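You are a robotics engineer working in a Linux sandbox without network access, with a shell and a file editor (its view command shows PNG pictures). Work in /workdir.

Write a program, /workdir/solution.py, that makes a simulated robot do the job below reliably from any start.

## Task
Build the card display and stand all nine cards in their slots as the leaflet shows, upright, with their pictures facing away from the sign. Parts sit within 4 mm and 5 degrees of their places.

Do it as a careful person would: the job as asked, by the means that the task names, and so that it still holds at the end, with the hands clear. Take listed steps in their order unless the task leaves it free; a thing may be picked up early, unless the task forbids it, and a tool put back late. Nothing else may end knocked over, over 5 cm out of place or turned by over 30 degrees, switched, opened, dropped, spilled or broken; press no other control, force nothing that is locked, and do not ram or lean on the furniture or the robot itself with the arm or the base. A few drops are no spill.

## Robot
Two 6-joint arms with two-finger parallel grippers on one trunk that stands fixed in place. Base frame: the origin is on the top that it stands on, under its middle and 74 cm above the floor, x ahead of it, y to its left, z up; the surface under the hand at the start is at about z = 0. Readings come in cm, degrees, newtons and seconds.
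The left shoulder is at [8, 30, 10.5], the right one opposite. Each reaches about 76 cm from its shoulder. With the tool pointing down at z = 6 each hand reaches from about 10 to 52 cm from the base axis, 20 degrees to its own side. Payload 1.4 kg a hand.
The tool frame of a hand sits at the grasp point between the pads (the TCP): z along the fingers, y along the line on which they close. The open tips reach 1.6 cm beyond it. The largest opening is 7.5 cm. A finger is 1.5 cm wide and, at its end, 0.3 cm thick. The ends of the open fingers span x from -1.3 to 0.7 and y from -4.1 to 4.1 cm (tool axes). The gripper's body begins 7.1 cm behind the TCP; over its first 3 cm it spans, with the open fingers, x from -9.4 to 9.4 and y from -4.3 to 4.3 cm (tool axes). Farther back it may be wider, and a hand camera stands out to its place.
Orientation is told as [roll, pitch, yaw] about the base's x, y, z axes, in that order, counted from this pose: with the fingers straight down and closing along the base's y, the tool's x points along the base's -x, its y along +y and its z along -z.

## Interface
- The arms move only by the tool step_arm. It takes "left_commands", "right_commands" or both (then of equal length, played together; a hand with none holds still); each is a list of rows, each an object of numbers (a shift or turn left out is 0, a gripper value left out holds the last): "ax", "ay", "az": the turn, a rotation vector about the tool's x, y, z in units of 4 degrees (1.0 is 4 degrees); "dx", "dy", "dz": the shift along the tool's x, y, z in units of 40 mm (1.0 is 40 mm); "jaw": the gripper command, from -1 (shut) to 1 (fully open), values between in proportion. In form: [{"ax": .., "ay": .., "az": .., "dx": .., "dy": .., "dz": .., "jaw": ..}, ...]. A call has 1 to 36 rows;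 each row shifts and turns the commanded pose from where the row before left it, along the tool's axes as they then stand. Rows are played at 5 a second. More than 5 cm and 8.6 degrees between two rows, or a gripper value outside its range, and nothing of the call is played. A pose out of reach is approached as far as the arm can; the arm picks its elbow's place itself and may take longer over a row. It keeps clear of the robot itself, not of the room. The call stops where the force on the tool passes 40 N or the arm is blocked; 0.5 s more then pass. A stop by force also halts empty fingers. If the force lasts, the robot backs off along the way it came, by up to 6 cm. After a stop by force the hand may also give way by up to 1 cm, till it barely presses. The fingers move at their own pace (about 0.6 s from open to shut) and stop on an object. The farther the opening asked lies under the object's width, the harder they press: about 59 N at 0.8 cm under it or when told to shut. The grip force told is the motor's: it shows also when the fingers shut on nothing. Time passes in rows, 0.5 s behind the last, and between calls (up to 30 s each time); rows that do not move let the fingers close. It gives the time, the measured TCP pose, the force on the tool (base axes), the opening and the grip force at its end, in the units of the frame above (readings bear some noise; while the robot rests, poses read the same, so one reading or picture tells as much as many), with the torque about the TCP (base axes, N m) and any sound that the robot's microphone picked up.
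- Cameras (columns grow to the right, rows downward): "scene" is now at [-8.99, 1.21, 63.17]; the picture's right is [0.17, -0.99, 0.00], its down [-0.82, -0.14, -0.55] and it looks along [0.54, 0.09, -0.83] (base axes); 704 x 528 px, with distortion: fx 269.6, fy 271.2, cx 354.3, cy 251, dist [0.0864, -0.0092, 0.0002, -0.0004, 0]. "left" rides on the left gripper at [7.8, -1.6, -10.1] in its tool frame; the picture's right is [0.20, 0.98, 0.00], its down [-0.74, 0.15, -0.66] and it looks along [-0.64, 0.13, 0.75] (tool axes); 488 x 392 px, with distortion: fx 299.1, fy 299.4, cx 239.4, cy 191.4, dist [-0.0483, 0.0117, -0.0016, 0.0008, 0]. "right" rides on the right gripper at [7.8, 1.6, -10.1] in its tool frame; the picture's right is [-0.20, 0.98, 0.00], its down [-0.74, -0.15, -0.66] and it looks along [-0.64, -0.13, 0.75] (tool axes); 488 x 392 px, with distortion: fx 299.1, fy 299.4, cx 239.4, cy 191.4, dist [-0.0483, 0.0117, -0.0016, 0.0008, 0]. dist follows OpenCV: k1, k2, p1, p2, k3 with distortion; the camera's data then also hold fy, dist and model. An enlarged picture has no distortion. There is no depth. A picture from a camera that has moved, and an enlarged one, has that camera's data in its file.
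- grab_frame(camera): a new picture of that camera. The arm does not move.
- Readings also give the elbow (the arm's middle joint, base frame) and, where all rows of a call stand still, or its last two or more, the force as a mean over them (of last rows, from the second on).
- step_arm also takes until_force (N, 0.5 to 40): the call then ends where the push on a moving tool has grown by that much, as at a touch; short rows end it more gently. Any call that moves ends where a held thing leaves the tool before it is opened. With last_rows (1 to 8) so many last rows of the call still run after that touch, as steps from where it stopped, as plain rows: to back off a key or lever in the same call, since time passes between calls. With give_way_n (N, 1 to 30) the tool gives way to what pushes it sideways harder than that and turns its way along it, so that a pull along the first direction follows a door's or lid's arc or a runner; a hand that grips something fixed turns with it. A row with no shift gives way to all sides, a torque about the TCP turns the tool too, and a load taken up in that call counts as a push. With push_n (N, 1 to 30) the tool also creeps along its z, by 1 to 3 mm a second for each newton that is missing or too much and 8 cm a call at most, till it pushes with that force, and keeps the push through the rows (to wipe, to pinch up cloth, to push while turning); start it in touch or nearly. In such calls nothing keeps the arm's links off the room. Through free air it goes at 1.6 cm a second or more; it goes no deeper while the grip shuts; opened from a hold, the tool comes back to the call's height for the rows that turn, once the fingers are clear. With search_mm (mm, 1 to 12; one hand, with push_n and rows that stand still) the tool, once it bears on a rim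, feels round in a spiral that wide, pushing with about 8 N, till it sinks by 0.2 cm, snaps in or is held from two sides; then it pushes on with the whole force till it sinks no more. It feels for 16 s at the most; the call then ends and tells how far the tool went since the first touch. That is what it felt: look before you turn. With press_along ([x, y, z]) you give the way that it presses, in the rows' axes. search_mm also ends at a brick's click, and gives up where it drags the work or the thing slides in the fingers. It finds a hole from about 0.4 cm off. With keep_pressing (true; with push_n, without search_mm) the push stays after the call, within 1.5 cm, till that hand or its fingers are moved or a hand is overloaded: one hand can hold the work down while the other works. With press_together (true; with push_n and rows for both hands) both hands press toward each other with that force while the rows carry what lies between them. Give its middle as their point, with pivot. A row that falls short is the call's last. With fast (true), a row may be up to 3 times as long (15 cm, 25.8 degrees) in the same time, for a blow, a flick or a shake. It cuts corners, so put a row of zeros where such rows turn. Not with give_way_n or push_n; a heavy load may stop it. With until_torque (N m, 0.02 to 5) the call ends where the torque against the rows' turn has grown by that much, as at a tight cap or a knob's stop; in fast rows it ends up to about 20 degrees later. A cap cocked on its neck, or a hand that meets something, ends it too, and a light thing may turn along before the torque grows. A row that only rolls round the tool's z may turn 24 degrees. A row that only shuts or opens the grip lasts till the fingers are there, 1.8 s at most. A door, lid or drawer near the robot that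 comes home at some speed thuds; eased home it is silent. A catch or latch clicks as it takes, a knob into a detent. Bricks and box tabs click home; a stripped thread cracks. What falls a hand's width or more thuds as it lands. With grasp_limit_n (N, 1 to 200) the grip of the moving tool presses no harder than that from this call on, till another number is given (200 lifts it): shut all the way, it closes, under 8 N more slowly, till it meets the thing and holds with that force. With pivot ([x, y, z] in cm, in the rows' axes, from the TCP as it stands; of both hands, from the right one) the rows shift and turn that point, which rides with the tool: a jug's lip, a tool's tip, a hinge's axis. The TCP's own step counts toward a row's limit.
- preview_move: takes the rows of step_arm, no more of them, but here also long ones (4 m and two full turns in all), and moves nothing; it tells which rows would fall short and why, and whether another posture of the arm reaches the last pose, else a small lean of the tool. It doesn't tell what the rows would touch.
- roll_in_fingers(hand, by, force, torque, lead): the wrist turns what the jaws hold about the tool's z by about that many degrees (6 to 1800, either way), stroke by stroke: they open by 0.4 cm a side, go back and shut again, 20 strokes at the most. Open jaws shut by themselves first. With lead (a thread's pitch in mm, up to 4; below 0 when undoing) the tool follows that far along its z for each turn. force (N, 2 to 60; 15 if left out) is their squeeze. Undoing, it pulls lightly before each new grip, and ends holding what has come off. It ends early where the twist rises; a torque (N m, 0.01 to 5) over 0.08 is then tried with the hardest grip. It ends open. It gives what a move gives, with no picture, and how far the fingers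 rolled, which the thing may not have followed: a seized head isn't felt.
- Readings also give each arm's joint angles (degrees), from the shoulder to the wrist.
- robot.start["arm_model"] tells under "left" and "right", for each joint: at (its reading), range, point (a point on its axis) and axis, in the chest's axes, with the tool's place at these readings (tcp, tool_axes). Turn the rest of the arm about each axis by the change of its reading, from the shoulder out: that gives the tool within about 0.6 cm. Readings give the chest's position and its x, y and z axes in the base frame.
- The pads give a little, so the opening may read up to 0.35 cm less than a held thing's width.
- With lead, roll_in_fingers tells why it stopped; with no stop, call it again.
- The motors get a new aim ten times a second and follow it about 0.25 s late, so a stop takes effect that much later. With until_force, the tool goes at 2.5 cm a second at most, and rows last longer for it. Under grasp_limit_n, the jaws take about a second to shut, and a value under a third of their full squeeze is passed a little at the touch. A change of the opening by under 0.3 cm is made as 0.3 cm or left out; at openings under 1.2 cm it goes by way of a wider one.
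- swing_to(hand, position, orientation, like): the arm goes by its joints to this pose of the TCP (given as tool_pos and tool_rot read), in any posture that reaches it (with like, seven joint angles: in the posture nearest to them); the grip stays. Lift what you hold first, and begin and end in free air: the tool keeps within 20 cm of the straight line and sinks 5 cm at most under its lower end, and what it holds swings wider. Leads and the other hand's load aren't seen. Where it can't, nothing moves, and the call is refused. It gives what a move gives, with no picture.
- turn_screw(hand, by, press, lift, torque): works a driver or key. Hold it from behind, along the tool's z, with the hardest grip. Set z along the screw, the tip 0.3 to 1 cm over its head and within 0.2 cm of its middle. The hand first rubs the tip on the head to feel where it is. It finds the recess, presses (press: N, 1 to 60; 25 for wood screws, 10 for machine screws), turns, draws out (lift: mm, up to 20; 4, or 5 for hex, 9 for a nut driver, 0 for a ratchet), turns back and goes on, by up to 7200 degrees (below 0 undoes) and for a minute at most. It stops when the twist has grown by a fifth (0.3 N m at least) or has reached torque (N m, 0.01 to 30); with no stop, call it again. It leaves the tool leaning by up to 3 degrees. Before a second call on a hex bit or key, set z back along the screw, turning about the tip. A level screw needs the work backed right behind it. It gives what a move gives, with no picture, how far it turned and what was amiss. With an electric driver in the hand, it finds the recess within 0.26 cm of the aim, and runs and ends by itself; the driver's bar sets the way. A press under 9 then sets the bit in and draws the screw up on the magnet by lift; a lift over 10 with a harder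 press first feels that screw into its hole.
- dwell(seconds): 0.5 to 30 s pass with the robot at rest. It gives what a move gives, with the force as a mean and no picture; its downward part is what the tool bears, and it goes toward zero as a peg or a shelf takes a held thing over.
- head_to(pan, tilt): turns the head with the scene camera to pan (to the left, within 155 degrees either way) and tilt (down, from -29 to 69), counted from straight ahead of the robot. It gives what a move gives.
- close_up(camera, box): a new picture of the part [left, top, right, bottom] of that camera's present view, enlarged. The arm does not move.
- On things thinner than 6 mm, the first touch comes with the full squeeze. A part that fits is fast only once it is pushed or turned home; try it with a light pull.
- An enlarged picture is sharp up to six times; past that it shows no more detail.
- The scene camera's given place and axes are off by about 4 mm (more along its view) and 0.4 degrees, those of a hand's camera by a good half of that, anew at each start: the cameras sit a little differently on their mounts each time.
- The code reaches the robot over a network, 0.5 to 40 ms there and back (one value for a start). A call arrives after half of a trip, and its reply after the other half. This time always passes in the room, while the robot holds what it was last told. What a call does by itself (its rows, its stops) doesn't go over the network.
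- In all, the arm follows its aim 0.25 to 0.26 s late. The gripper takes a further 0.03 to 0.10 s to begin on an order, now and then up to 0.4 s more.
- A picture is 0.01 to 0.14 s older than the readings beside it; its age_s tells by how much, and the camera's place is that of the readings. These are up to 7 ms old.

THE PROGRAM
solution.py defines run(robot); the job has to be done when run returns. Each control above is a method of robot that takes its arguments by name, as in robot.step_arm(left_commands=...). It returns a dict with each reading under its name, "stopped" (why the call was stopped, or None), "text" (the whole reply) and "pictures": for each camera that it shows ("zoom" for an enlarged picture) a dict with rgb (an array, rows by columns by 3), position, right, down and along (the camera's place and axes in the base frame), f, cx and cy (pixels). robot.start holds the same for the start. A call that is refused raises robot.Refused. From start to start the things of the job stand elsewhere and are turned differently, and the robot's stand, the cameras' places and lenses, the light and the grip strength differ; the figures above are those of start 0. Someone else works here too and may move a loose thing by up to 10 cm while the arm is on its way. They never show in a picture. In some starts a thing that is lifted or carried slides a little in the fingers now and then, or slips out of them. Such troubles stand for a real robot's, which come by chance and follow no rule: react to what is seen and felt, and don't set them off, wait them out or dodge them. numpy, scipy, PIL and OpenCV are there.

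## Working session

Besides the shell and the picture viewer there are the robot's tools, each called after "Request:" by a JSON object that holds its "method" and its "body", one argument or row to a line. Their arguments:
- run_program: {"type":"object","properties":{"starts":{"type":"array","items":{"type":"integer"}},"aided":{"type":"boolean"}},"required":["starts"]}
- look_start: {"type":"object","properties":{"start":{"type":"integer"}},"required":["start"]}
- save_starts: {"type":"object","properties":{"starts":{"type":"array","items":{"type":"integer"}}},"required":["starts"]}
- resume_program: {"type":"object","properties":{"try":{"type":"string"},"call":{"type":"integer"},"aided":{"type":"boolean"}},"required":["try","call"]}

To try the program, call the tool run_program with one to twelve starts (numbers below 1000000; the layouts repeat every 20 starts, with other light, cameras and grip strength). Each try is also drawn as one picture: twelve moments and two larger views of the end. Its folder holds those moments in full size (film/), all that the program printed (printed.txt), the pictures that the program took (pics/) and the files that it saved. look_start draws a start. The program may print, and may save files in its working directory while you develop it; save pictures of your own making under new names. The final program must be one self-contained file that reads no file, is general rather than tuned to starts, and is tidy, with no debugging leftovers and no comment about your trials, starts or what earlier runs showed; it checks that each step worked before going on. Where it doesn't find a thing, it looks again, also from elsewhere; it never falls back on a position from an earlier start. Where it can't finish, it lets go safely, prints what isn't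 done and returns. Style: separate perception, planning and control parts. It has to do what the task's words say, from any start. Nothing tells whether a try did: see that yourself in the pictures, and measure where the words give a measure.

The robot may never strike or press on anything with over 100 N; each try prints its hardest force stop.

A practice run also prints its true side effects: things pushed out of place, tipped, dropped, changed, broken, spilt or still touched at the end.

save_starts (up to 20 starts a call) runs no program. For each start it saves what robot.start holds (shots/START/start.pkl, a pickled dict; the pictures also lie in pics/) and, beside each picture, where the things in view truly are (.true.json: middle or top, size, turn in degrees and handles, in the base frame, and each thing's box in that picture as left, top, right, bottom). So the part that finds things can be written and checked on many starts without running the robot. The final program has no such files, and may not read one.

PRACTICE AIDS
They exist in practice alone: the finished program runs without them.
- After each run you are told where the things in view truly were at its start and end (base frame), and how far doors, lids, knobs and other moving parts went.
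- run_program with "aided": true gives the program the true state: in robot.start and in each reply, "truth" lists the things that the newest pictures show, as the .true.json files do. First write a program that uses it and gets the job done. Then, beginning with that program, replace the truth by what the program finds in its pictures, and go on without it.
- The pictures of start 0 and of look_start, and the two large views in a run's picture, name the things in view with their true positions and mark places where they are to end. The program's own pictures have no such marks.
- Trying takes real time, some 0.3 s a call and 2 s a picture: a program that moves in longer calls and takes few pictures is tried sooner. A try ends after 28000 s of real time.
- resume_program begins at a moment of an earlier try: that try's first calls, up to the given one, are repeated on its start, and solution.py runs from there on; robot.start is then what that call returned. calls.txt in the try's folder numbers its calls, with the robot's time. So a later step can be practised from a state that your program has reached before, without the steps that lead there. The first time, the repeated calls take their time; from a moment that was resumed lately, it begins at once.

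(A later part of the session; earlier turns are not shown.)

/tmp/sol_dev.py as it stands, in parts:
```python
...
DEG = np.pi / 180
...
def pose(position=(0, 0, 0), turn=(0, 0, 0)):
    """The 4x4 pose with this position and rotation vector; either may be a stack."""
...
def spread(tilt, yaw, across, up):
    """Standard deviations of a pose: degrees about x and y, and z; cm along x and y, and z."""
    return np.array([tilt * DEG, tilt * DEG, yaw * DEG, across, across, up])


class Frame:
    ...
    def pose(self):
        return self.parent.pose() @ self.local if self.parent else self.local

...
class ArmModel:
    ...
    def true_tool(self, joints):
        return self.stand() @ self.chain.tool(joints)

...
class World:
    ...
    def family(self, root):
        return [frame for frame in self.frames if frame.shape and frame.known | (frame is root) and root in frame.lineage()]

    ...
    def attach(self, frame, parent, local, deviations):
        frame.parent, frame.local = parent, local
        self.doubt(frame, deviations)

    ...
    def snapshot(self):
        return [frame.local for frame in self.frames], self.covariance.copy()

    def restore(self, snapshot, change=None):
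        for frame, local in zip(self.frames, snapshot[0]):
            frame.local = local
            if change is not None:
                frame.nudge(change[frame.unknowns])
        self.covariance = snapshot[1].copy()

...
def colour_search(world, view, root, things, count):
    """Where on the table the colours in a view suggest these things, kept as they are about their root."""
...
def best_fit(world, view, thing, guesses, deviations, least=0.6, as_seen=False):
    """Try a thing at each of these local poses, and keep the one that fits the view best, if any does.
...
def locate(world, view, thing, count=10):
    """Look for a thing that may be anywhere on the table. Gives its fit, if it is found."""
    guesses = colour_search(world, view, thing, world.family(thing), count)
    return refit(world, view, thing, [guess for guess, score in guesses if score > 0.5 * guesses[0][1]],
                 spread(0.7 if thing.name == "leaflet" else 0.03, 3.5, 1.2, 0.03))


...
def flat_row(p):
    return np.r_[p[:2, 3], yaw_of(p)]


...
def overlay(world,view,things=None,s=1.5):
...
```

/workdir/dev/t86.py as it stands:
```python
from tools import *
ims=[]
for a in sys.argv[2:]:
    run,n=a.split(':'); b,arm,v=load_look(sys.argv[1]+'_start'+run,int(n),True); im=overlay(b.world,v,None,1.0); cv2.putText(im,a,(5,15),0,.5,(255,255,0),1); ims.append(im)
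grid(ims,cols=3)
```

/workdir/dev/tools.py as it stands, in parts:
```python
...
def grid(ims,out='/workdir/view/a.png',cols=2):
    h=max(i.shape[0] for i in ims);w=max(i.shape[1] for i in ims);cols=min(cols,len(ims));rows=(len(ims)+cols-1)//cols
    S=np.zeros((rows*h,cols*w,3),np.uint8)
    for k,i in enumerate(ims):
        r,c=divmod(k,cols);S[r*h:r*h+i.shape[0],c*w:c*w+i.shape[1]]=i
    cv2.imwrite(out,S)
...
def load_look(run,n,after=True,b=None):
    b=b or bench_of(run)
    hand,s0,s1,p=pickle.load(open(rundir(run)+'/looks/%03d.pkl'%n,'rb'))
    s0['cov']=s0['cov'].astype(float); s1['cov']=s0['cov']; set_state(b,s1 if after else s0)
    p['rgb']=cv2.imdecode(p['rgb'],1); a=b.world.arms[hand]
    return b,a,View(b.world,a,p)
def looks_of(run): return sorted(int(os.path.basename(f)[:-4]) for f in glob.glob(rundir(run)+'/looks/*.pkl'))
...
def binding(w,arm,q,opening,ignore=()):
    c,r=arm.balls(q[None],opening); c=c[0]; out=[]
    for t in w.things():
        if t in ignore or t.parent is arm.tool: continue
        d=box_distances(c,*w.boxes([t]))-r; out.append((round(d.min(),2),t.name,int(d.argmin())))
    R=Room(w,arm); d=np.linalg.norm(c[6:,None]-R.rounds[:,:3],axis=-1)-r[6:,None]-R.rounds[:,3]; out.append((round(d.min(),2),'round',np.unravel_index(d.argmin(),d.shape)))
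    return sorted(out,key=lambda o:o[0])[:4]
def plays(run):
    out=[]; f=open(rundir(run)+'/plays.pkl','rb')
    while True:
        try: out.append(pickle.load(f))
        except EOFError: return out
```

```bash
cd /workdir/dev; cat > t94.py <<'E'
from tools import *
b,arm,v=load_look('048_start72',38,False); w=b.world
print([(f.name,f.known) for f in b.fixtures], flat_row(b.base.local)/[1,1,DEG])
b2,_,_=load_look('048_start72',36,True); print([(f.name,f.known) for f in b2.fixtures])
b,arm,v=load_look('048_start72',36,True); w=b.world
for root in b.fixtures:
    gs=colour_search(w,v,root,w.family(root),10)
    print(root.name,[(np.round(flat_row(g)/[1,1,DEG]).tolist(),round(float(s),2)) for g,s in gs])
    s0=w.snapshot()
    if root is b.green_tray:
        for g,s in gs:
            root.known=True; w.attach(root,None,root.pose(),np.zeros(6))
            f=best_fit(w,v,root,[g],spread(0.03,3.5,1.2,0.03),0.3,as_seen=True)
            print('  ',np.round(flat_row(g)/[1,1,DEG]),f and (f.total,round(f.overall,2),round(f.merit),{k.name+str(i):round(m,2) for i,(k,m) in enumerate(f.matches.items())}),np.round(flat_row(root.local)/[1,1,DEG]))
            w.restore(s0); root.known=False
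    f=locate(w,v,root); print(' ->',f and (f.total,f.overall,f.merit),flat_row(root.local)/[1,1,DEG])
grid([overlay(w,v,None,1.5)])
E
python3 t94.py
```

```text
[('base', True), ('white tray', False), ('green tray', True), ('leaflet', False)] [ 42.44 -15.81 139.2 ]
[('base', False), ('white tray', False), ('green tray', False), ('leaflet', False)]
base [([43.0, -16.0, 140.0], 0.8), ([43.0, -16.0, -40.0], 0.8), ([44.0, -16.0, -105.0], 0.54), ([44.0, -16.0, 75.0], 0.54), ([44.0, -22.0, 55.0], 0.52), ([44.0, -22.0, -125.0], 0.52), ([47.0, -19.0, -130.0], 0.5), ([47.0, -19.0, 50.0], 0.5), ([38.0, -17.0, -130.0], 0.5), ([38.0, -17.0, 50.0], 0.5)]
 -> (np.float64(227.7), np.float64(0.9671496458884965), np.float64(117.75497436881066)) [ 42.46 -15.86 139.1 ]
white tray []
 -> None [0. 0. 0.]
green tray [([75.0, -28.0, -135.0], 0.38), ([75.0, -28.0, 45.0], 0.31), ([73.0, -21.0, 45.0], 0.22), ([79.0, -33.0, 45.0], 0.2), ([24.0, -8.0, -110.0], 0.18), ([22.0, -5.0, -130.0], 0.17), ([18.0, -9.0, -135.0], 0.17), ([54.0, -13.0, 45.0], 0.17), ([74.0, -34.0, -60.0], 0.16), ([20.0, -11.0, 20.0], 0.16)]
   [  75.  -28. -135.] (np.float64(469.0), np.float64(0.67), 102, {'green tray0': np.float64(0.67), 'shelf1': np.float64(0.63), 'shelf2': np.float64(0.66), 'shelf3': np.float64(0.77), 'sign4': np.float64(0.63)}) [  75.  -28. -135.]
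   [ 75. -28.  45.] (np.float64(398.0), np.float64(0.62), 68, {'green tray0': np.float64(0.62), 'shelf1': np.float64(0.77), 'shelf2': np.float64(0.61), 'shelf3': np.float64(0.56)}) [ 76. -27.  45.]
   [ 73. -21.  45.] None [0. 0. 0.]
   [ 79. -33.  45.] (np.float64(235.0), np.float64(0.85), 93, {'green tray0': np.float64(0.85), 'shelf1': np.float64(0.89), 'shelf2': np.float64(0.84)}) [ 77. -35.  45.]
   [  24.   -8. -110.] None [0. 0. 0.]
   [  22.   -5. -130.] None [0. 0. 0.]
   [  18.   -9. -135.] None [0. 0. 0.]
   [ 54. -13.  45.] None [0. 0. 0.]
   [ 74. -34. -60.] None [0. 0. 0.]
   [ 20. -11.  20.] None [0. 0. 0.]
 -> (np.float64(469.0), np.float64(0.6666421277809944), np.float64(101.60515792928638)) [  74.89  -27.89 -135.34]
leaflet [([70.0, -10.0, -35.0], 0.13)]
 -> None [0. 0. 0.]
```

View /workdir/view/a.png

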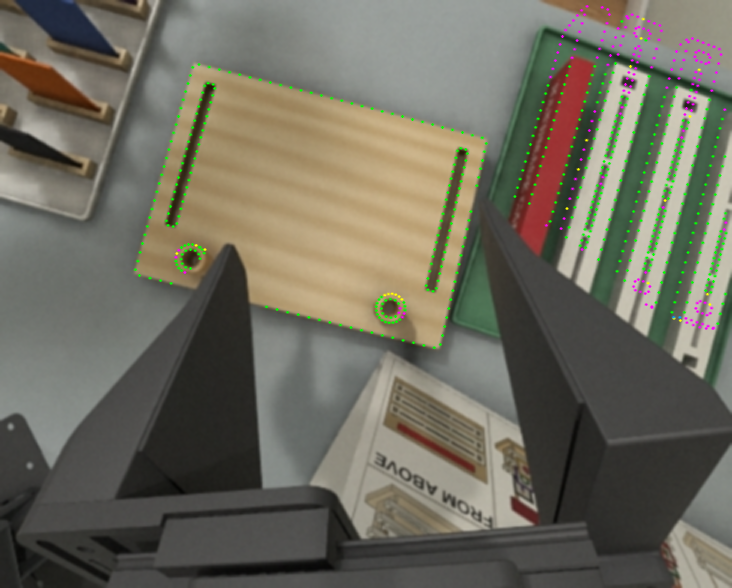

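```bash
cd /workdir; grep -vE "doubt|drag" runs/048_start65/log.txt | sed -n '/^plan right post/,/^plan yellow/p' | grep -E "look|sits|seen|lined|sink|let go|tracked" | cut -c1-190 | tail -n +14 | head -75
```

```text
   sink 4.0 [-0.12  0.02 -0.11] [ 0.   1.3 -0.9] [-0.11 -0.11]
  [452] look right z1.0 base 196/0.83 post 29/0.92 sign 82/0.96
   seen [-0.06  0.04  0.  ] [ 0.   1.3 -1. ] [0. 0.]
  let go [-0.09  0.06 -0.02] [ 0.1  1.4 -0.9]
  [460] look right z1.0 white tray 41/0.85
  [470] look right z1.0 post 29/1.00
  [473] look right z1.0 base 351/0.91 white tray 318/0.79 post 29/0.68 sign 7/1.00X
  [476] look left z2.7 base 252/0.62 post 70/0.95
  [478] look left z2.3 base 432/0.64 post 40/0.86 sign 9/0.78X
  lined up left post 0 True aim [0. 0.] [0.02 0.06 3.24] [ 0.2 -0.1 -0.4]
   sink 0.0 [-0.    0.03  2.61] [ 0.1  0.  -0.5] [2.61 2.61]
   sink 0.0 [-0.01  0.05  2.08] [ 0.1  0.  -0.5] [2.08 2.08]
   sink 0.0 [0.02 0.1  1.56] [ 0.2 -0.1 -0.5] [1.56 1.56]
   sink 0.0 [ 0.03 -0.    1.07] [ 0.1 -0.1 -0.5] [1.07 1.07]
   sink 0.0 [ 0.03 -0.02  0.59] [ 0.1 -0.1 -0.5] [0.59 0.59]
   sink 0.0 [-0.01  0.01  0.04] [ 0.1 -0.1 -0.6] [0.04 0.04]
   sink 0.0 [ 0.05 -0.04 -0.06] [-0.1 -0.3 -0.6] [-0.06 -0.06]
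   sink 4.0 [-0.02 -0.07 -0.1 ] [-0.1 -0.2 -0.7] [-0.1 -0.1]
  [494] look right z1.0 base 378/0.93 white tray 334/0.77 post 29/0.93 sign 11/0.96X
   seen [ 0.09 -0.03 -0.02] [-0.1 -0.5 -0.5] [-0.02 -0.02]
  let go [ 0.1  -0.   -0.01] [-0.1 -0.5 -0.4]
  [502] look left z1.3 base 423/0.72 sign 39/1.00 post 62/0.89
  [503] look right z1.4 base 533/0.95 white tray 324/0.80
  sits left post 0.90 [ 0.04 -0.07  0.05] [ 0.4   0.21 -0.  ]
  sits right post 0.99 [-0.02 -0.05  0.27] [ 0.24 -0.06 -0.  ]
  [505] look right z1.0 base 178/0.92 sign 76/0.78
  [511] look right z1.0 base 52/0.96 sign 65/0.86
  [514] look right z1.0 base 85/0.99 sign 42/0.72
  [517] look left z1.0 base 6/0.33X sign 84/0.86
  [526] look left z1.0 sign 61/0.55
  [532] look left z1.0 sign 61/0.80
  [534] look right z1.0 sign 52/0.73
  [541] look right z1.0 sign 34/0.66
  [546] look right z1.0 white tray 90/0.82 sign 48/0.79
  [549] look left z1.5 base 264/0.96 sign 112/0.93
  lined up sign 0 True aim [0. 0.] [ 0.   -0.07  2.9 ] [0.5 0.  0.3]
   sink 0.0 [-0.01 -0.12  2.39] [0.5 0.1 0.1] [2.41 2.37]
   sink 0.0 [-0.01 -0.19  1.86] [0.5 0.1 0.2] [1.87 1.84]
   sink 0.0 [ 0.02 -0.21  1.32] [0.5 0.1 0.1] [1.34 1.31]
   sink 0.0 [ 0.   -0.32  0.77] [0.5 0.1 0.1] [0.79 0.75]
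   sink 0.0 [-0.02 -0.46  0.14] [ 0.5  0.2 -0. ] [0.17 0.11]
   sink 0.0 [-0.09 -0.54 -0.17] [ 0.6  0.3 -0.1] [-0.12 -0.22]
   sink 0.0 [-0.   -0.66 -0.15] [ 0.5 -0.1 -0.1] [-0.16 -0.14]
   sink 4.0 [-0.29 -0.58 -0.3 ] [ 0.7  0.5 -0.2] [-0.22 -0.38]
  [563] look right z1.0 base 33/0.37X white tray 150/0.74 sign 49/0.75
   seen [-0.18 -0.58 -0.21] [ 0.7  0.3 -0.2] [-0.16 -0.25]
  let go [-0.17 -0.56 -0.21] [ 0.8  0.3 -0.2]
  [571] look right z1.9 base 150/0.52X
  [573] look right z2.4 base 155/0.71
  [574] look left z1.7 base 236/0.83
  [576] look right z1.9 base 250/0.69
  [578] look right z1.5 base 188/0.70
  [579] look left z1.7 base 235/0.81
  [581] look right z1.4 base 135/0.88
  [583] look right z1.8 base 188/0.77 white tray 318/0.76
  [585] look right z1.0 base 211/0.90 white tray 243/0.74 sign 66/0.79
  sits sign 0.81 [ 0.04 -0.55  0.  ] [ 6.17 -0.05 -0.11]
  sits sign 0.81 [ 0.04 -0.55  0.  ] [ 6.17 -0.05 -0.11]
  [587] look right z1.0 base 143/0.99 white tray 144/0.77 sign 52/0.98
  [588] look right z1.6 base 287/0.91 white tray 145/0.70
  [594] look right z1.0 base 22/0.39X white tray 154/0.75 sign 50/0.76
   seen [-0.04 -0.55 -0.17] [-0.   0.8 -0.2] [-0.05 -0.28]
  let go [-0.04 -0.52 -0.17] [-0.1  0.7  0.2]
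  [602] look right z2.1 base 88/0.87 white tray 205/0.80
  [604] look right z2.2 base 152/0.68
  [606] look right z2.1 base 302/0.81
  [608] look right z1.9 base 153/0.59 white tray 63/0.77
  [610] look right z1.4 base 487/0.82
  [612] look right z2.1 base 86/0.96 white tray 126/0.96
  tracked base 0.79 0.25 -> 0.72 0.42 [ 0.14  0.05 -0.  ]
  [613] look left z1.7 base 400/0.72
  [615] look left z1.9 base 301/0.35X
  tracked base 0.56 0.33 -> 0.77 0.51 [-0.07 -0.33 -0.  ]
  [617] look right z1.0 base 159/0.77
  sits sign 0.85 [-0.01 -0.43  0.  ] [ 2.13 -0.01 -0.91]
```

```bash
cd /workdir/dev; grep -E "look|sits" ../runs/048_start65/log.txt | tail -22 | cut -c1-150; python3 t86.py 048 65:549 65:585 65:587 65:613 65:617 65:606
```

```text
  [993] look right z1.5 base 595/0.65 green card 59/0.74
  [1012] look right z1.0 base 523/0.67 white tray 33/0.85 green card 29/0.81
  [1013] look left z2.3 base 429/0.58 green card 55/0.89
  [1021] look right z2.1 base 754/0.73 white tray 63/0.93 pink card 106/0.93 green card 121/0.92 purple card 70/0.80
  [1023] look right z1.8 base 736/0.79
  sits green card 0.96 [0.14 0.15 0.01] [-1.99  0.43  0.34]
  sits pink card 0.90 [0.11 0.14 0.01] [-1.86  0.19  0.46]
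  sits purple card 0.95 [ 0.07 -0.05  0.03] [ 0.12  0.11 -0.11]
  sits left side 0.61 [-0.02  0.05  0.02] [ 0.19  0.04 -0.09]
  sits right side 0.69 [-0.02  0.06  0.01] [ 0.3   0.14 -0.09]
  sits front shelf 0.49 [-0.07  0.12  0.  ] [-0.13  0.02 -0.1 ]
  sits middle shelf 0.94 [0.02 0.02 0.  ] [ 0.23 -0.02  0.06]
  sits back shelf 0.81 [0.05 0.06 0.02] [-0.03 -0.   -0.02]
  sits left post 0.33 [ 0.02 -0.05  0.06] [0.09 0.13 0.  ]
  sits right post 0.51 [-0.   -0.06  0.25] [0.05 0.05 0.  ]
  sits sign 0.22 [-0.04 -0.52  0.  ] [ 3.32  0.02 -0.2 ]
  sits red card 0.98 [0.04 0.54 0.  ] [-6.03  0.21 -0.12]
  sits blue card 0.05 [-0.01 -0.13  0.  ] [ 3.19  0.32 -0.04]
  sits yellow card 0.93 [0.   0.09 0.  ] [0.32 0.13 0.3 ]
  sits green card 0.96 [0.14 0.15 0.01] [-1.99  0.43  0.34]
  sits pink card 0.90 [0.11 0.14 0.01] [-1.86  0.19  0.46]
  sits purple card 0.95 [ 0.07 -0.05  0.03] [ 0.12  0.11 -0.11]
```

View /workdir/view/a.png

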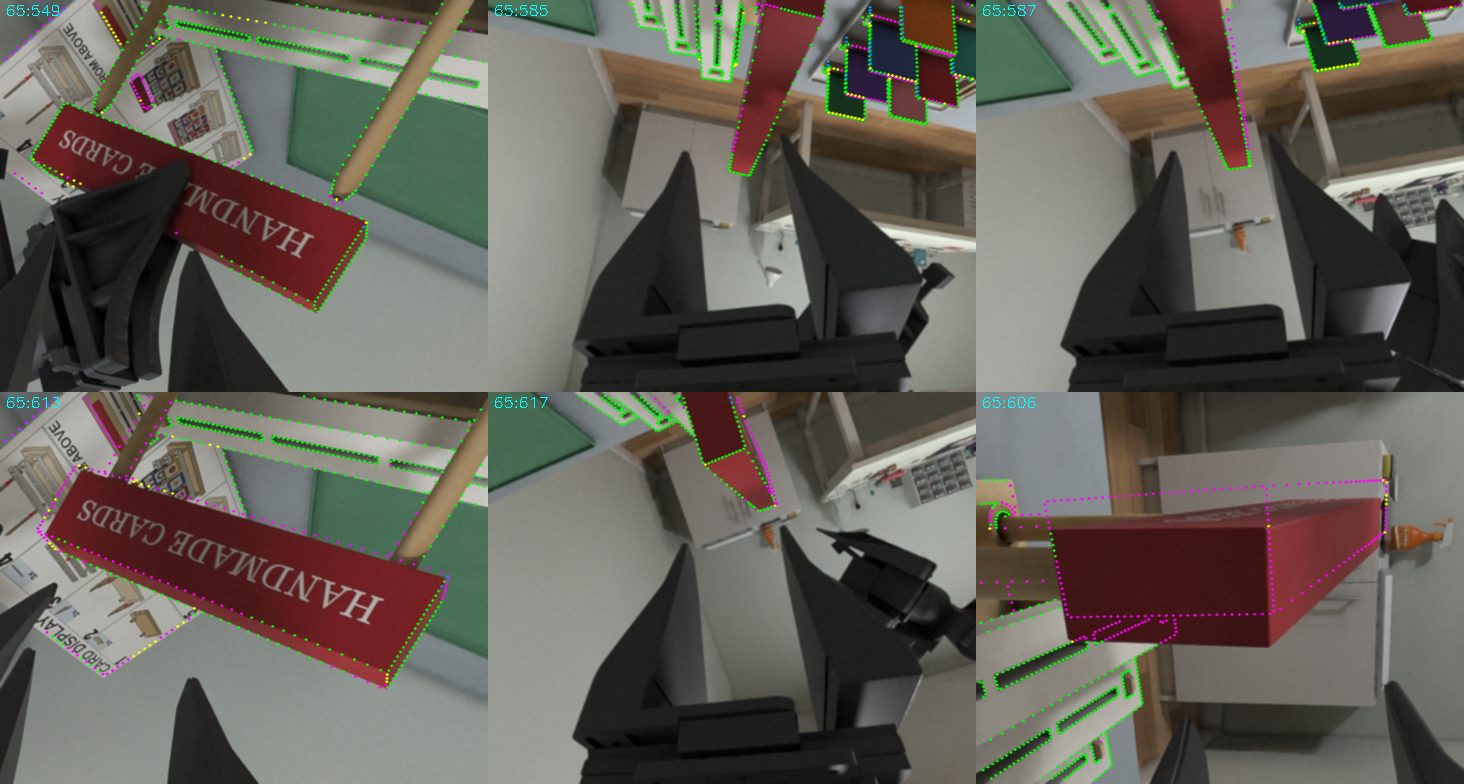

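```bash
cd /workdir; ls runs/048_start66 | grep -v cp_ | head -30; ls runs/048_start66/film | head -20; for s in runs/047_start* runs/048_start*; do echo "$s $(grep -A12 'lined up sign' $s/log.txt | grep -E 'lined' | tail -1 | cut -c30-70) $(grep -B3 -A40 'lined up sign' $s/log.txt | grep 'let go' | head -1) $(grep 'sits sign' $s/log.txt | head -1) $(grep 'sits sign' $s/log.txt | tail -1| cut -c12-)"; done | cut -c6-230
```

```text
calls.txt
film
film.png
log.txt
looks
pics
plays.pkl
printed.txt
solution.py
start.pkl
00_0s.png
01_60s.png
02_123s.png
03_207s.png
04_339s.png
05_533s.png
06_743s.png
07_978s.png
08_1207s.png
09_1485s.png
10_1826s.png
11_2167s.png
047_start44 . 0.] [ 0.02 -0.02  2.92] [-0.2 -0.1  0.    let go [ 0.04  0.01 -0.07] [-0.7 -0.4  0.7]   sits sign 0.97 [ 0.01 -0.18  0.  ] [ 0.21 -0.18  0.13]  0.39 [-0.02 -0.15  0.  ] [-0.12 -0.16  0.16]
047_start47 . 0.] [-0.04  0.01  2.99] [ 0.1 -0.3 -0.    let go [ 0.2  -0.02 -0.24] [ 0.2 -0.1 -0. ]   sits sign 0.65 [ 0.07 -0.13  0.  ] [-0.11  0.05 -0.19]  0.78 [ 0.04 -0.11  0.  ] [ 0.04  0.04 -0.04]
047_start48 . 0.] [-0.   -0.02  2.87] [0.4 0.  0.1]   let go [ 0.72 -0.3  -0.14] [ 0.2 -0.2  0. ]   sits sign 0.60 [-0.  -0.1  0. ] [0.07 0.02 0.  ]  0.65 [-0.02 -0.09  0.  ] [-0.1   0.02 -0.1 ]
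047_start57 . 0.] [-0.09  0.01  2.98] [-0.3 -0.  -0.1   let go [-0.18  0.04 -0.05] [-0.6 -0.1 -0.1]   sits sign 0.84 [ 0.02 -0.1   0.  ] [ 0.05 -0.12 -0.2 ]  0.68 [-0.02 -0.07  0.  ] [-0.11 -0.16 -0.1 ]
047_start60 . 0.] [-0.02 -0.07  3.03] [0.2 0.3 0.3]   let go [ 0.03 -0.13 -0.21] [-0.2 -0.   1.2]   sits sign 0.81 [-0.03 -0.19  0.  ] [0.58 0.23 0.33]  0.98 [-0.07 -0.12  0.  ] [-0.03  0.09  0.3 ]
047_start62 . 0.] [-0.02 -0.04  2.95] [0.1 0.2 0.4]   let go [ 0.5  -0.21 -0.17] [0.  0.  0.4]   sits sign 0.87 [-0.02 -0.13  0.  ] [-0.05 -0.06 -0.23]  0.88 [-0.07 -0.08  0.  ] [-0.25  0.03 -0.02]
047_start67 . 0.] [ 0.02 -0.05  2.98] [0.  0.1 0. ]   let go [ 0.47 -0.2  -0.2 ] [-0.3 -0.2  0.6]   sits sign 0.92 [-0.01 -0.06  0.  ] [ 0.12 -0.1  -0.  ]  0.62 [-0.05 -0.05  0.  ] [-0.16 -0.01  0.14]
047_start68 . 0.] [0.07 0.02 2.92] [-0.  -0.1 -0.1]   let go [ 0.3  -0.16 -0.2 ] [-0.2  0.  -0. ]   sits sign 0.85 [ 0.   -0.16  0.  ] [0.22 0.04 0.18]  0.90 [-0.02 -0.12  0.  ] [0.06 0.07 0.05]
048_start61 . 0.] [-0.01  0.05  2.9 ] [ 0.1  0.1 -0.    let go [ 0.35 -0.22 -0.23] [-0.2  0.1 -0.2]   sits sign 0.98 [-0.02 -0.18  0.  ] [ 0.06 -0.03 -0.43]  0.53 [-0.05 -0.11  0.  ] [-0.14 -0.01 -0.26]
048_start63 . 0.] [-0.02  0.02  2.9 ] [-0.1  0.3  0.    let go [ 0.67  0.11 -0.07] [-0.6 -0.1  0.5]   sits sign 0.81 [ 0.03 -0.16  0.  ] [ 0.57 -0.19 -0.04]  0.07 [-0.09 -0.13  0.  ] [ 0.24 -0.13 -0.08]
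048_start64 . 0.] [ 0.04 -0.    3.01] [-0.2  0.5  0.1   let go [ 0.29 -0.02 -0.22] [-0.7 -0.2  0.1]   sits sign 0.54 [-0.01 -0.1   0.  ] [-0.16 -0.22  0.24]  0.48 [ 0.01 -0.07  0.  ] [-0.27 -0.14  0.18]
048_start65 . 0.] [ 0.   -0.07  2.9 ] [0.5 0.  0.3]   let go [-0.17 -0.56 -0.21] [ 0.8  0.3 -0.2]   sits sign 0.81 [ 0.04 -0.55  0.  ] [ 6.17 -0.05 -0.11]  0.22 [-0.04 -0.52  0.  ] [ 3.32  0.02 -0.2 ]
048_start66 . 0.] [-0.02  0.07  3.05] [-0.2 -0.1  0.1   let go [-0.1   0.2  -0.14] [-1.  -0.6  0.2]   sits sign 0.90 [ 0.01 -0.12  0.  ] [ 0.02  0.29 -0.25]  0.14 [-0.03 -0.05  0.  ] [-0.33  0.06 -0.09]
048_start69 . 0.] [0.03 0.05 3.01] [-0.1 -0.   0.2]   let go [ 0.31 -0.16 -0.15] [-0.3 -0.4 -0.1]   sits sign 0.91 [ 0.01 -0.14  0.  ] [ 0.08 -0.11 -0.11]  0.75 [-0.03 -0.1   0.  ] [-0.06 -0.01  0.08]
048_start70 . 0.] [ 0.01 -0.04  3.06] [-0.1  0.1 -0.2   let go [-0.07  0.01 -0.26] [-0.3  0.2 -0.1]   sits sign 0.87 [-0.02 -0.12  0.  ] [-0.03 -0.05 -0.23]  0.98 [-0.04 -0.07  0.  ] [ 0.03 -0.1  -0.06]
048_start71 . 0.] [-0.    0.09  2.92] [-0.1 -0.2  0.2   let go [ 0.53  0.02 -0.12] [-0.2 -0.3  0.3]   sits sign 0.94 [ 0.   -0.09  0.  ] [ 0.41 -0.12  0.1 ]  0.97 [-0.07 -0.08  0.  ] [ 0.04 -0.04  0.1 ]
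048_start72    
048_start73 . 0.] [0.01 0.   3.06] [-0.1 -0.   0.2]   let go [ 0.31 -0.46 -0.24] [-0.1 -0.3  0.3]   sits sign 0.94 [-0.02 -0.1   0.  ] [-0.15 -0.02 -0.1 ]  0.59 [-0.04 -0.09  0.  ] [-0.25 -0.03 -0.07]
048_start74 . 0.] [-0.03  0.02  3.07] [ 0.  -0.3 -0.1   let go [-0.19 -0.19 -0.13] [ 0.5  0.2 -0.5]   sits sign 0.96 [ 0.05 -0.11  0.  ] [ 0.25  0.04 -0.38]  0.35 [ 0.01 -0.08  0.  ] [-0.04 -0.   -0.19]
048_start75 . 0.] [0.01 0.01 2.92] [-0.2  0.1 -0. ]   let go [ 0.81 -0.14 -0.03] [-0.2  0.2  0.1]   sits sign 0.73 [ 0.01 -0.1   0.  ] [-0.01 -0.06 -0.38]  0.69 [-0.   -0.07  0.  ] [-0.22  0.01 -0.07]
```

```bash
cd /workdir; grep -vE "doubt|drag|checkpoint|sink" runs/048_start61/log.txt | grep -B7 -A3 TROUBLE | cut -c1-170 | head -70
```

```text
base at [ 40.31 -14.16  53.7 ] to [ 40.15 -14.7   52.96] 0.10031173626895931
> fill t=37
plan right side -2.28 [('right', array([0. , 5.5, 8.3]), array([ 0.  , -0.59, -0.81]))]
plan right side -2.82 [('left', array([ 0. , -1. ,  5.3]), array([-0.  ,  0.5 , -0.87])), ('right', array([0. , 3.5, 8.3]), array([ 0.  , -0.81, -0.59]))]
> take t=38
    way 2.8 7
  [128] look right z1.0 white tray 482/0.42X
TROUBLE Astray the side is not where it should be
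  [132] look left z1.0 white tray 458/0.78
> fill t=40
plan right side -2.32 [('right', array([0. , 5.5, 8.3]), array([ 0.  , -0.59, -0.81]))]
> take t=40
  [134] look right z1.0 white tray 483/0.39X
TROUBLE Astray the side is not where it should be
    way 2.8 9
  [138] look right z1.0 white tray 573/0.77
> fill t=42
plan right side -2.31 [('right', array([0. , 5.5, 8.3]), array([ 0.  , -0.59, -0.81]))]
> take t=43
    way 2.8 6
  [140] look right z1.0 white tray 470/0.58
TROUBLE Astray the side is not where it should be
  [144] look left z1.0 white tray 437/0.77
> fill t=44
plan right side -2.39 [('right', array([0. , 5.5, 8.3]), array([ 0.  , -0.59, -0.81]))]
> take t=45
  [146] look right z1.0 white tray 485/0.54X
TROUBLE Astray the side is not where it should be
    way 1.3 3
  [151] look left z1.0 base 35/0.88 white tray 416/0.73
> fill t=47
--
  [413] look left z1.9 base 465/0.78 sign 38/0.47X
  sits back shelf 0.89 [ 0.03 -0.13  0.  ] [ 0.31 -0.05  0.17]
> fill t=95
plan right post -0.81 [('right', array([ 0. ,  0. , 17.5]), array([ 0.59,  0.  , -0.81]))]
plan right post -0.90 [('right', array([ 0. ,  0. , 17.5]), array([ 0.59,  0.  , -0.81]))]
> take t=96
  [415] look right z1.0 white tray 189/0.68
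TROUBLE Astray the post is not where it should be
  [419] look right z1.0 white tray 149/0.87
> fill t=97
plan right post -0.81 [('right', array([ 0. ,  0. , 17.5]), array([ 0.59,  0.  , -0.81]))]
```

```bash
cd /workdir; grep -vE "doubt|drag|checkpoint|sink" runs/048_start69/log.txt | grep -B7 -A4 -E 'fell short|TROUBLE' | cut -c1-170 | head -50; echo; grep -vE "doubt|drag|checkpoint|sink" runs/048_start70/log.txt | grep -B7 -A4 -E 'TROUBLE' | cut -c1-170
```

```text
  in hand side 0.852805924766204 [-0.01 -0.   -0.  ] [-0.    0.38 -0.  ]
   seen [ 0.03 -0.12 -0.11] [-0.4 -0.6  0.2] [-0.07 -0.16]
  let go [ 0.02 -0.09 -0.13] [-0.4 -0.4  0.3]
> fill t=43
plan left side -2.68 [('right', array([0. , 5.5, 8.3]), array([ 0.  , -0.59, -0.81]))]
> take t=43
    way 2.8 8
!! fell short [ 76.89  33.8   41.25  68.88 108.02  25.67]
TROUBLE Trouble step_arm was refused: row 1 steps farther than a row can; nothing moved
> fill t=44
plan left side -2.96 [('left', array([ 0. , -1. ,  5.3]), array([-0.  ,  0.67, -0.74])), ('right', array([0. , 3.5, 8.3]), array([ 0.  , -0.67, -0.74]))]
> take t=44
  [171] look left z1.0 white tray 198/0.81
  approach left side way 15 moved [ 0.    0.01 -0.  ] match 0.8693374101795367
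  closed 0.82 of 0.9
  [176] look left z1.0 white tray 411/0.85 side 82/0.79
  in hand side 0.7936719216224624 [ 0.13  0.01 -0.09] [0.06 0.99 0.07]
> hand_over t=45
    way 2.8 8
!! fell short [-10.99  13.21 142.92 -72.87  30.62  97.4 ]
!! miss [ 9.57 -4.87  3.33  3.28 14.55 -2.36] [-10.99  13.21 142.92 -72.87  30.62  97.4 ] 4.463262303867388 5.048304599781504
TROUBLE Stopped the left arm did not arrive
  closed 0.82 of 0.9
> fill t=46
plan left side -1.97 [('left', array([-0.01, -1.2 ,  5.17]), array([ 0.  ,  0.66, -0.75])), ('right', array([0. , 5.5, 8.3]), array([ 0.  , -0.95, -0.31]))]
> hand_over t=46

  [266] look right z2.0 base 270/0.77 sign 99/0.95
  sits front shelf 0.76 [-0.1  -0.09  0.  ] [ 0.02 -0.07 -0.09]
> fill t=55
plan middle shelf -2.46 [('right', array([-3.5 ,  0.  ,  1.95]), array([ 0.74,  0.  , -0.67]))]
> take t=56
    way 2.8 11
!! miss [-0.1   2.1  -0.28  0.39  0.25 -0.05] [-13.92  48.67  56.48  39.13  54.28 -41.03] 1.9703065797010606 2.198524445325367
TROUBLE Stopped the right arm did not arrive
> fill t=57
plan middle shelf -3.75 [('right', array([-7.  ,  0.  ,  2.25]), array([ 0.67,  0.  , -0.74]))]
rake 557 gap 0.60 slack 15.0 behind 0.75 swing 22 [-0.17  0.47 -0.86]
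    way 2.8 8
```

```bash
cd /workdir/dev; grep -E "look|tracked" ../runs/048_start61/log.txt | head -34 | cut -c1-140; python3 t86.py 048 61:128 61:132 61:140 61:146 61:415 61:419
```

```text
  [6] look right z1.0 
  [8] look right z1.0 base 113/0.97 green tray 473/0.95
  [10] look right z1.0 base 6/0.00X
  [12] look right z1.0 base 86/1.00
  [14] look right z1.0 base 44/1.00 green tray 337/0.90
  [16] look right z1.0 base 41/1.00 green tray 11/1.00X
  [18] look right z1.0 base 107/0.94
  [20] look right z1.0 
  [22] look right z1.0 base 178/0.84 green tray 141/0.94
  [24] look right z1.0 base 117/0.78 green tray 532/0.90
  [26] look right z1.0 base 248/0.86 white tray 98/0.81
  [29] look right z1.0 base 63/0.67 white tray 466/0.79
  [31] look right z1.0 base 188/0.74 white tray 334/0.59 green tray 214/0.56
  [33] look right z1.0 base 111/0.61 green tray 288/0.73
  [36] look right z1.0 base 179/0.86 white tray 114/0.71
  [38] look right z1.0 base 233/0.74 white tray 84/0.79 green tray 49/0.83
  [41] look right z1.0 
  [45] look left z1.0 base 196/0.93 white tray 317/0.72 green tray 163/0.94
  [47] look left z1.0 base 211/0.89 white tray 310/0.81 green tray 326/0.77
  [50] look left z1.0 white tray 823/0.82
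  [52] look left z1.0 base 252/0.89 white tray 530/0.72 green tray 183/0.91
  [55] look left z1.0 base 102/0.75 white tray 815/0.81
  [57] look left z1.0 base 151/0.85 white tray 164/0.75 green tray 127/0.37X
  [60] look left z1.0 base 193/0.84 white tray 590/0.78 green tray 109/0.57
  tracked green tray 0.89 0.42 -> 0.94 0.58 [-0.18  0.07 -0.  ]
  [65] look right z1.0 base 87/0.95 green tray 441/0.94
  [119] look right z1.0 base 244/0.80 green tray 89/0.70
  [121] look left z1.0 white tray 788/0.78
  [123] look right z1.0 base 65/1.00 green tray 350/0.90
  [128] look right z1.0 white tray 482/0.42X
  [132] look left z1.0 white tray 458/0.78
  [134] look right z1.0 white tray 483/0.39X
  [138] look right z1.0 white tray 573/0.77
  [140] look right z1.0 white tray 470/0.58
```

View /workdir/view/a.png

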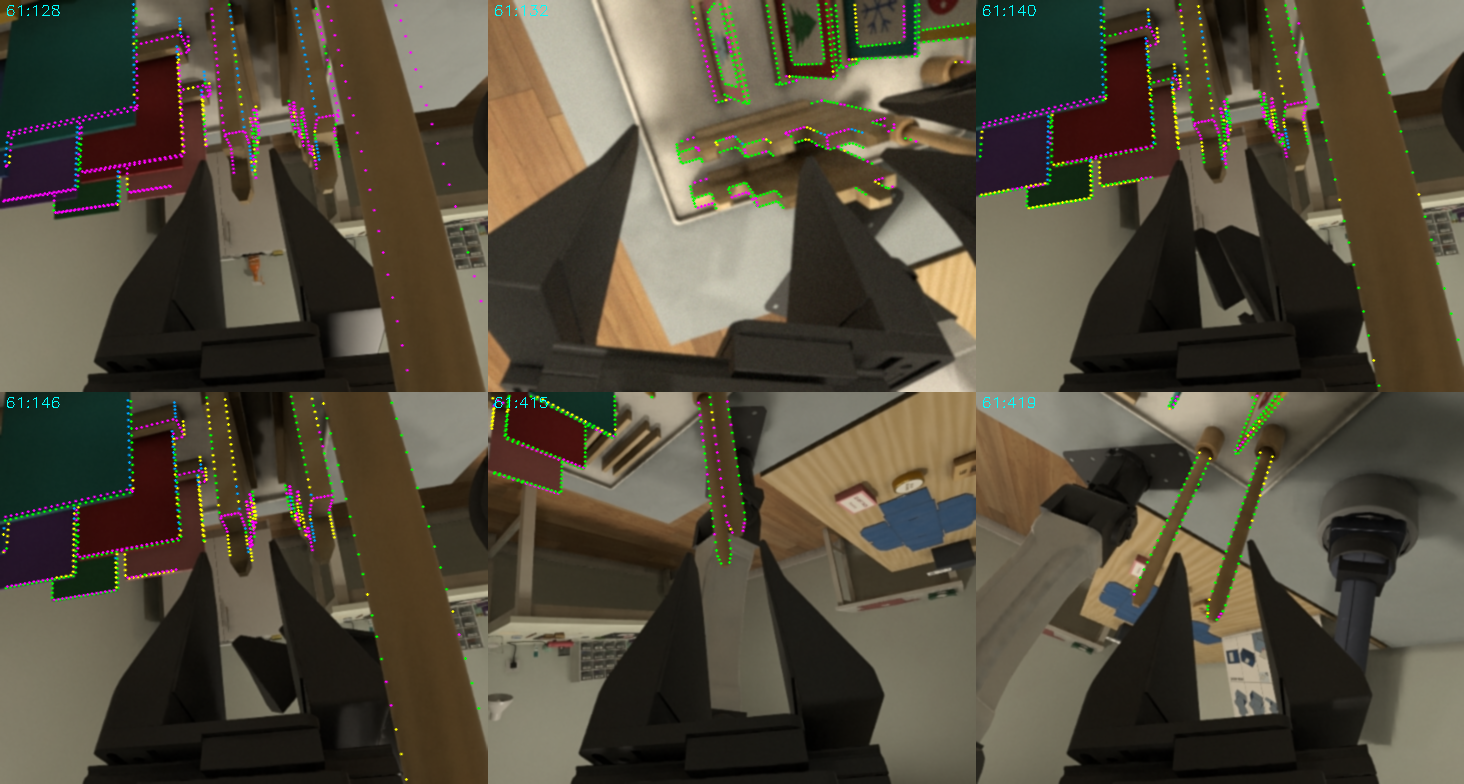

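```bash
cd /workdir/dev; cat ../src/30_kinematics.py; cat > t95.py <<'E'
from tools import *
for p in plays('048_start69'):
    if p['text'] and 'out of reach' in p['text']: print(p['n'],p['hand'],p['by'],p['q0'],p['q'],p['c'][-1],p['ja'],p['text'][:600],sep='\n')
for p in plays('048_start70'):
    if 266<p['n']<272: print(p['n'],p['hand'],p['by'],p['q0'],p['q'],p['c'][-1],p['force'],p['torque'])
E
python3 t95.py
```

```text
# ======================================================================================
# Kinematics
# ======================================================================================

TOOL_DOWN = np.diag([-1.0, 1.0, -1.0])
MOVING_JOINTS = [0, 1, 3, 4, 5, 6]
SQUARE = np.array([0.0, 0.0, 90.0, 0.0, 90.0, 0.0])   # upper arm upright, tool level
OPEN = 7.5


def read_pose(position, angles):
    result = pose(position)
    result[:3, :3] = Rotation.from_euler("xyz", angles, degrees=True).as_matrix() @ TOOL_DOWN
    return result


def pose_angles(p):
    return Rotation.from_matrix(p[:3, :3] @ TOOL_DOWN).as_euler("xyz", degrees=True)


class Chain:
    """An arm's links and joints. All methods take stacks."""

    def __init__(self, start, hand):
        model, chest = start["arm_model"][hand], np.array(start["chest position"])
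        at = np.array(model["at"])[MOVING_JOINTS]
        self.low, self.high = np.array(model["range"])[MOVING_JOINTS].T
        self.low, self.high = self.low + 0.6, self.high - 0.6
        moved, points, axes = np.eye(4), [], []
        for point, axis, change in zip(np.array(model["point"])[MOVING_JOINTS] + chest,
                                       unit(np.array(model["axis"])[MOVING_JOINTS]), SQUARE - at):
            points.append(transform(moved, point[None])[0])
            axes.append(moved[:3, :3] @ axis)
            moved = moved @ pose(point) @ pose(turn=axis * change * DEG) @ pose(-point)
        tcp = transform(moved, (model["tcp"] + chest)[None])[0]
        wrist = np.array([points[4][0], points[4][1], points[5][2]])
        self.signs = np.sign([axes[0][2], axes[1][1], axes[2][1], axes[3][1], axes[4][2], axes[5][0]])
        self.foot = np.array([points[0][0], points[0][1], points[1][2]])
        self.shoulder = points[1][0] - points[0][0]
        self.upper_arm = points[2][2] - points[1][2]
        ahead, _, up = points[3] - points[2]
        self.forearm, self.forearm_rise = np.hypot(ahead, up), np.arctan2(up, ahead)
        self.low[2] = self.forearm_rise / DEG + 4
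        self.wrist_link = wrist[0] - points[3][0]
        self.tool_ahead, self.tool_below = tcp[0] - wrist[0], wrist[2] - tcp[2]

    def links(self, joints):
        """Frames of the shoulder, elbow, wrist and tool, and the joints' points and axes."""
        a = np.moveaxis((np.asarray(joints, float) - SQUARE) * self.signs * DEG, -1, 0)[..., None]
        out, side = np.cos(a[0]) * X + np.sin(a[0]) * Y, np.cos(a[0]) * Y - np.sin(a[0]) * X
        pitches = np.cumsum(a[1:4], 0)
        ahead, up = np.cos(pitches) * out - np.sin(pitches) * Z, np.sin(pitches) * out + np.cos(pitches) * Z
        shoulder = self.foot + self.shoulder * out
        elbow = shoulder + self.upper_arm * up[0]
        pitch = elbow + self.forearm * (np.cos(self.forearm_rise) * ahead[1] + np.sin(self.forearm_rise) * up[1])
        wrist = pitch + self.wrist_link * ahead[2]
        z = np.cos(a[4]) * ahead[2] + np.sin(a[4]) * side
        x = -np.cos(a[5]) * up[2] - np.sin(a[5]) * np.cross(z, up[2])
        frames = [from_axes(ahead[k], side, up[k], origin) for k, origin in enumerate((shoulder, elbow, pitch))]
        frames.append(from_axes(x, np.cross(z, x), z, wrist + self.tool_ahead * z + self.tool_below * x))
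        points = np.stack(np.broadcast_arrays(self.foot, shoulder, elbow, pitch, wrist, wrist), -2)
        axes = np.stack(np.broadcast_arrays(Z, side, side, side, up[2], z), -2) * self.signs[:, None]
        return frames, points, axes

    def tool(self, joints):
        return self.links(joints)[0][-1]

    def solve(self, tool):
        """Joint angles for a tool pose, elbow up; stretched where it is out of reach."""
        x, z = tool[..., :3, 0], tool[..., :3, 2]
        wrist = tool[..., :3, 3] - self.tool_ahead * z - self.tool_below * x - self.foot
        out = unit(wrist * [1, 1, 0])
        side = np.cross(Z, out)
        sideways = np.sum(z * side, -1)
        ahead = unit(z - sideways[..., None] * side)
        up = np.cross(ahead, side)
        pitch = np.arctan2(-ahead[..., 2], np.sum(ahead * out, -1))
        roll = np.arctan2(-np.sum(x * np.cross(z, up), -1), -np.sum(x * up, -1))
        reach = wrist - self.wrist_link * ahead
        r, h = np.sum(reach * out, -1) - self.shoulder, reach[..., 2]
        cosine = (r * r + h * h - self.upper_arm ** 2 - self.forearm ** 2) / (2 * self.upper_arm * self.forearm)
        bend = np.arccos(np.clip(cosine, -1, 1))
        lean = np.arctan2(r, h) - np.arctan2(self.forearm * np.sin(bend), self.upper_arm + self.forearm * np.cos(bend))
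        elbow = bend + self.forearm_rise - np.pi / 2
        angles = [np.arctan2(out[..., 1], out[..., 0]), lean, elbow, pitch - lean - elbow,
                  np.arcsin(np.clip(sideways, -1, 1)), roll]
        return np.stack(angles, -1) / DEG * self.signs + SQUARE

    def rates(self, joints):
        """The tool's (turn, shift) in the world for one degree of each joint."""
        frames, points, axes = self.links(joints)
        shifts = np.cross(axes, frames[-1][..., None, :3, 3] - points)
        return np.swapaxes(np.concatenate([axes, shifts], -1), -1, -2) * DEG


def balls(a, b, count, radius):
    return np.c_[line(a, b, count), np.full(count, radius)]


FINGER_TIP, FINGER_ROOT = 1.6, -6.6
FINGER_OUTLINE = [(FINGER_TIP, 0.7, -0.7), (0.0, 0.8, -1.8), (-2.0, 0.9, -3.5), (-4.0, 1.0, -5.6),
                  (-5.4, 1.1, -7.8), (FINGER_ROOT, 1.2, -9.4)]       # z, and x of both edges


def finger_thickness(z):
    return np.interp(z, [FINGER_ROOT, FINGER_TIP], [2.4, 0.3])


def finger_balls(opening):
    rows = []
    heights, fronts, backs = np.array(FINGER_OUTLINE[::-1]).T
    for z in (1.4, 0.7, 0.0, -0.9, -1.9, -3.0, -4.3, -5.8):
        radius = finger_thickness(z) / 2 + 0.05
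        front, back = np.interp(z, heights, fronts) - radius, np.interp(z, heights, backs) + radius
        for y in (-opening / 2 - radius, opening / 2 + radius):
            rows.append(balls((front, y, z), (back, y, z), 2 + int((front - back) / 1.9), radius))
    for y in (-opening / 2 - 0.9, opening / 2 + 0.9):
        rows.append(balls((-8.8, y, -7.4), (-7.0, y, -7.6), 2, 1.1))
    return np.vstack(rows)


def link_balls(camera_side):
    """Balls that cover the upper arm, the forearm, the wrist and the gripper's body."""
    camera = (8.8, 1.9 * camera_side, -11.2)
    gripper = [balls((0.2, y, -8.1), (-8.5, y, -8.1), 6, 1.2) for y in (-3.2, 0, 3.2)]
    gripper += [balls((-4.4, 0, -11.5), (-4.4, 0, -18), 3, 3.3), balls((-8.3, 0, -10.6), (-8.3, 0, -10.6), 1, 2.0),
                balls((0, 0.5 * camera_side, -12.5), camera, 5, 0.8), balls(camera, camera, 1, 1.8)]
    return [balls((0, 0, 5), (0, 0, 26.4), 6, 4.2),
            np.vstack([balls((0, 0, 0), (1, 0, 4), 2, 5.0), balls((6, 0, 6), (24.5, 0, 6), 6, 3.9)]),
            np.vstack([balls((0, 0, 0), (2, 0, 3), 2, 4.3), balls((7, 0, 5.5), (7, 0, 7.5), 2, 4.2)]),
            np.vstack(gripper)]

167
right
follow<travel
[ 56.81  44.56  60.03  80.98 136.76 -82.88]
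[ 76.89  33.8   41.25  68.88 108.02  25.67]
[ 77.48  28.56  73.22  46.06 105.31  25.52]
[79.5, 36.6, 0.0, 33.0, 69.7, 111.2, 23.6]
clock: 352.8
left_tool_pos: [38.74, 17.98, 11.6]
left_tool_rot: [-55.7, -34.9, -21.7]
left_contact_force: [-0.4, -0.3, 0.3]
left_torque: [0.07, 0.0, 0.0]
left_width: 2.91
left_grasp_force: 0.0
left_joint angles: [-2.2, 22.9, 0.0, 93.8, 68.3, 27.7, -45.8]
left_elbow: [18.28, 30.5, 34.8]
right_tool_pos: [19.6, 19.25, 25.44]
right_tool_rot: [0.9, -45.1, 47.5]
right_contact_force: [0.1, -3.9, -3.0]
right_torque: [0.01, 0.0, -0.01]
right_width: 2.86
right_grasp_force: 0.0
right_joint angles: [79.5, 36.6, 0.0, 33.0, 69.7, 111.2, 23.6]
right_elbow: [9.2, -12.59, 31.7]
right hand out of reach, approac
179
left
follow<travel
[ -7.49  17.06 112.38  85.63  64.24  32.56]
[-10.99  13.21 142.92 -72.87  30.62  97.4 ]
[ -1.32   7.68 146.5  -70.12  45.45  95.02]
[-11.1, 12.7, 0.0, 143.1, -72.7, 29.0, 94.6]
clock: 380.9
left_tool_pos: [43.38, 20.34, 18.12]
left_tool_rot: [-93.3, -1.5, 40.1]
left_contact_force: [0.8, 0.6, -1.5]
left_torque: [0.02, 0.02, -0.01]
left_width: 0.82
left_grasp_force: 53.1
left_joint angles: [-11.1, 12.7, 0.0, 143.1, -72.7, 29.0, 94.6]
left_elbow: [13.59, 31.49, 36.29]
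left hand out of reach, approached as far as the arm can: row 18 (row 18: the arm would meet the other arm; short by 0.8 cm and 1.0 degrees)
right_tool_pos: [19.6, 19.22, 25.5]
right_tool_rot: [0.9, -45.1, 47.4]
right_contact_force: [0.0, 0.3, 0.2]
right_torque: [0.02, -0.02, -0.03]
right_width: 2.86
right
267 right follow<travel [  0.54   3.23 103.92  46.69  60.27 -46.56] [-13.92  48.67  56.48  39.13  54.28 -41.03] [-13.91  51.23  55.91  39.58  54.68 -41.4 ] [-9.8, 2.8, -1.8] [0.02, -0.05, 0.03]
271 right follow<travel [-13.95  48.46  56.76  38.76  54.23 -40.98] [-12.77  47.5   50.23  53.68 100.1   68.18] [-13.05  47.59  50.64  53.26  99.88  67.8 ] [-6.2, 2.3, -1.6] [0.0, -0.03, -0.03]
```

```bash
cd /workdir/dev; cat > t95.py <<'E'
from tools import *
import re
for p in plays('048_start69'):
    if p['text'] and 'out of reach' in p['text']: print(p['n'],[l for l in p['text'].split('\n') if 'out of reach' in l])
L=[n for n in looks_of('048_start70') if n<267]
b,arm,v=load_look('048_start70',L[-1]); w=b.world
for q in ([-13.92,48.67,56.48,39.13,54.28,-41.03],[-14.02,50.77,56.2,39.5,54.5,-41.1]):
    print(binding(w,b.right,np.array(q),5.6), b.right.true_tool(np.array(q))[:3,3])
print([len(l) for l in b.right.links], flat_row(b.leaflet.local)/[1,1,DEG])
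E
python3 t95.py; grep -n "^26[6-9]\|^27[0-2]" ../runs/048_start70/calls.txt | cut -c1-250;  grep -n "^16[5-8]\|^17[7-9]" ../runs/048_start69/calls.txt | cut -c1-350; grep -c "fell short" ../runs/04[4-8]*/log.txt | grep -v ":0"; grep "!! miss" ../runs/04[5-8]*/log.txt | cut -c1-200
```

```text
167 ['right hand out of reach, approached as far as the arm can: row 31 (row 31: the arm would meet the other arm; short by 0.8 cm and 2.0 degrees)']
179 ['left hand out of reach, approached as far as the arm can: row 18 (row 18: the arm would meet the other arm; short by 0.8 cm and 1.0 degrees)']
[(np.float64(1.06), 'leaflet', 6), (np.float64(4.37), 'shelf', 48), (np.float64(4.68), 'shelf', 46), (np.float64(5.8), 'green tray', 48)] [ 63.67 -36.68   7.74]
[(np.float64(0.73), 'leaflet', 6), (np.float64(2.6), 'shelf', 46), (np.float64(2.86), 'shelf', 46), (np.float64(3.91), 'green tray', 48)] [ 63.5  -36.79   5.79]
[6, 8, 4, 28] [ 49.74 -49.49 125.25]
266:266 552.1 s close_up
267:267 561.0 s step_arm
268:268 561.7 s swing_to
269:269 562.5 s swing_to
270:270 572.1 s step_arm
271:271 574.1 s step_arm
272:272 574.1 s grab_frame
165:165 344.5 s step_arm
166:166 345.2 s step_arm
167:167 352.8 s step_arm
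168:168 353.6 s swing_to
177:177 368.4 s step_arm
178:178 376.8 s step_arm
179:179 380.9 s step_arm
../runs/048_start69/log.txt:2
../runs/048_start69/log.txt:!! miss [ 9.57 -4.87  3.33  3.28 14.55 -2.36] [-10.99  13.21 142.92 -72.87  30.62  97.4 ] 4.463262303867388 5.048304599781504
../runs/048_start70/log.txt:!! miss [-0.1   2.1  -0.28  0.39  0.25 -0.05] [-13.92  48.67  56.48  39.13  54.28 -41.03] 1.9703065797010606 2.198524445325367
```

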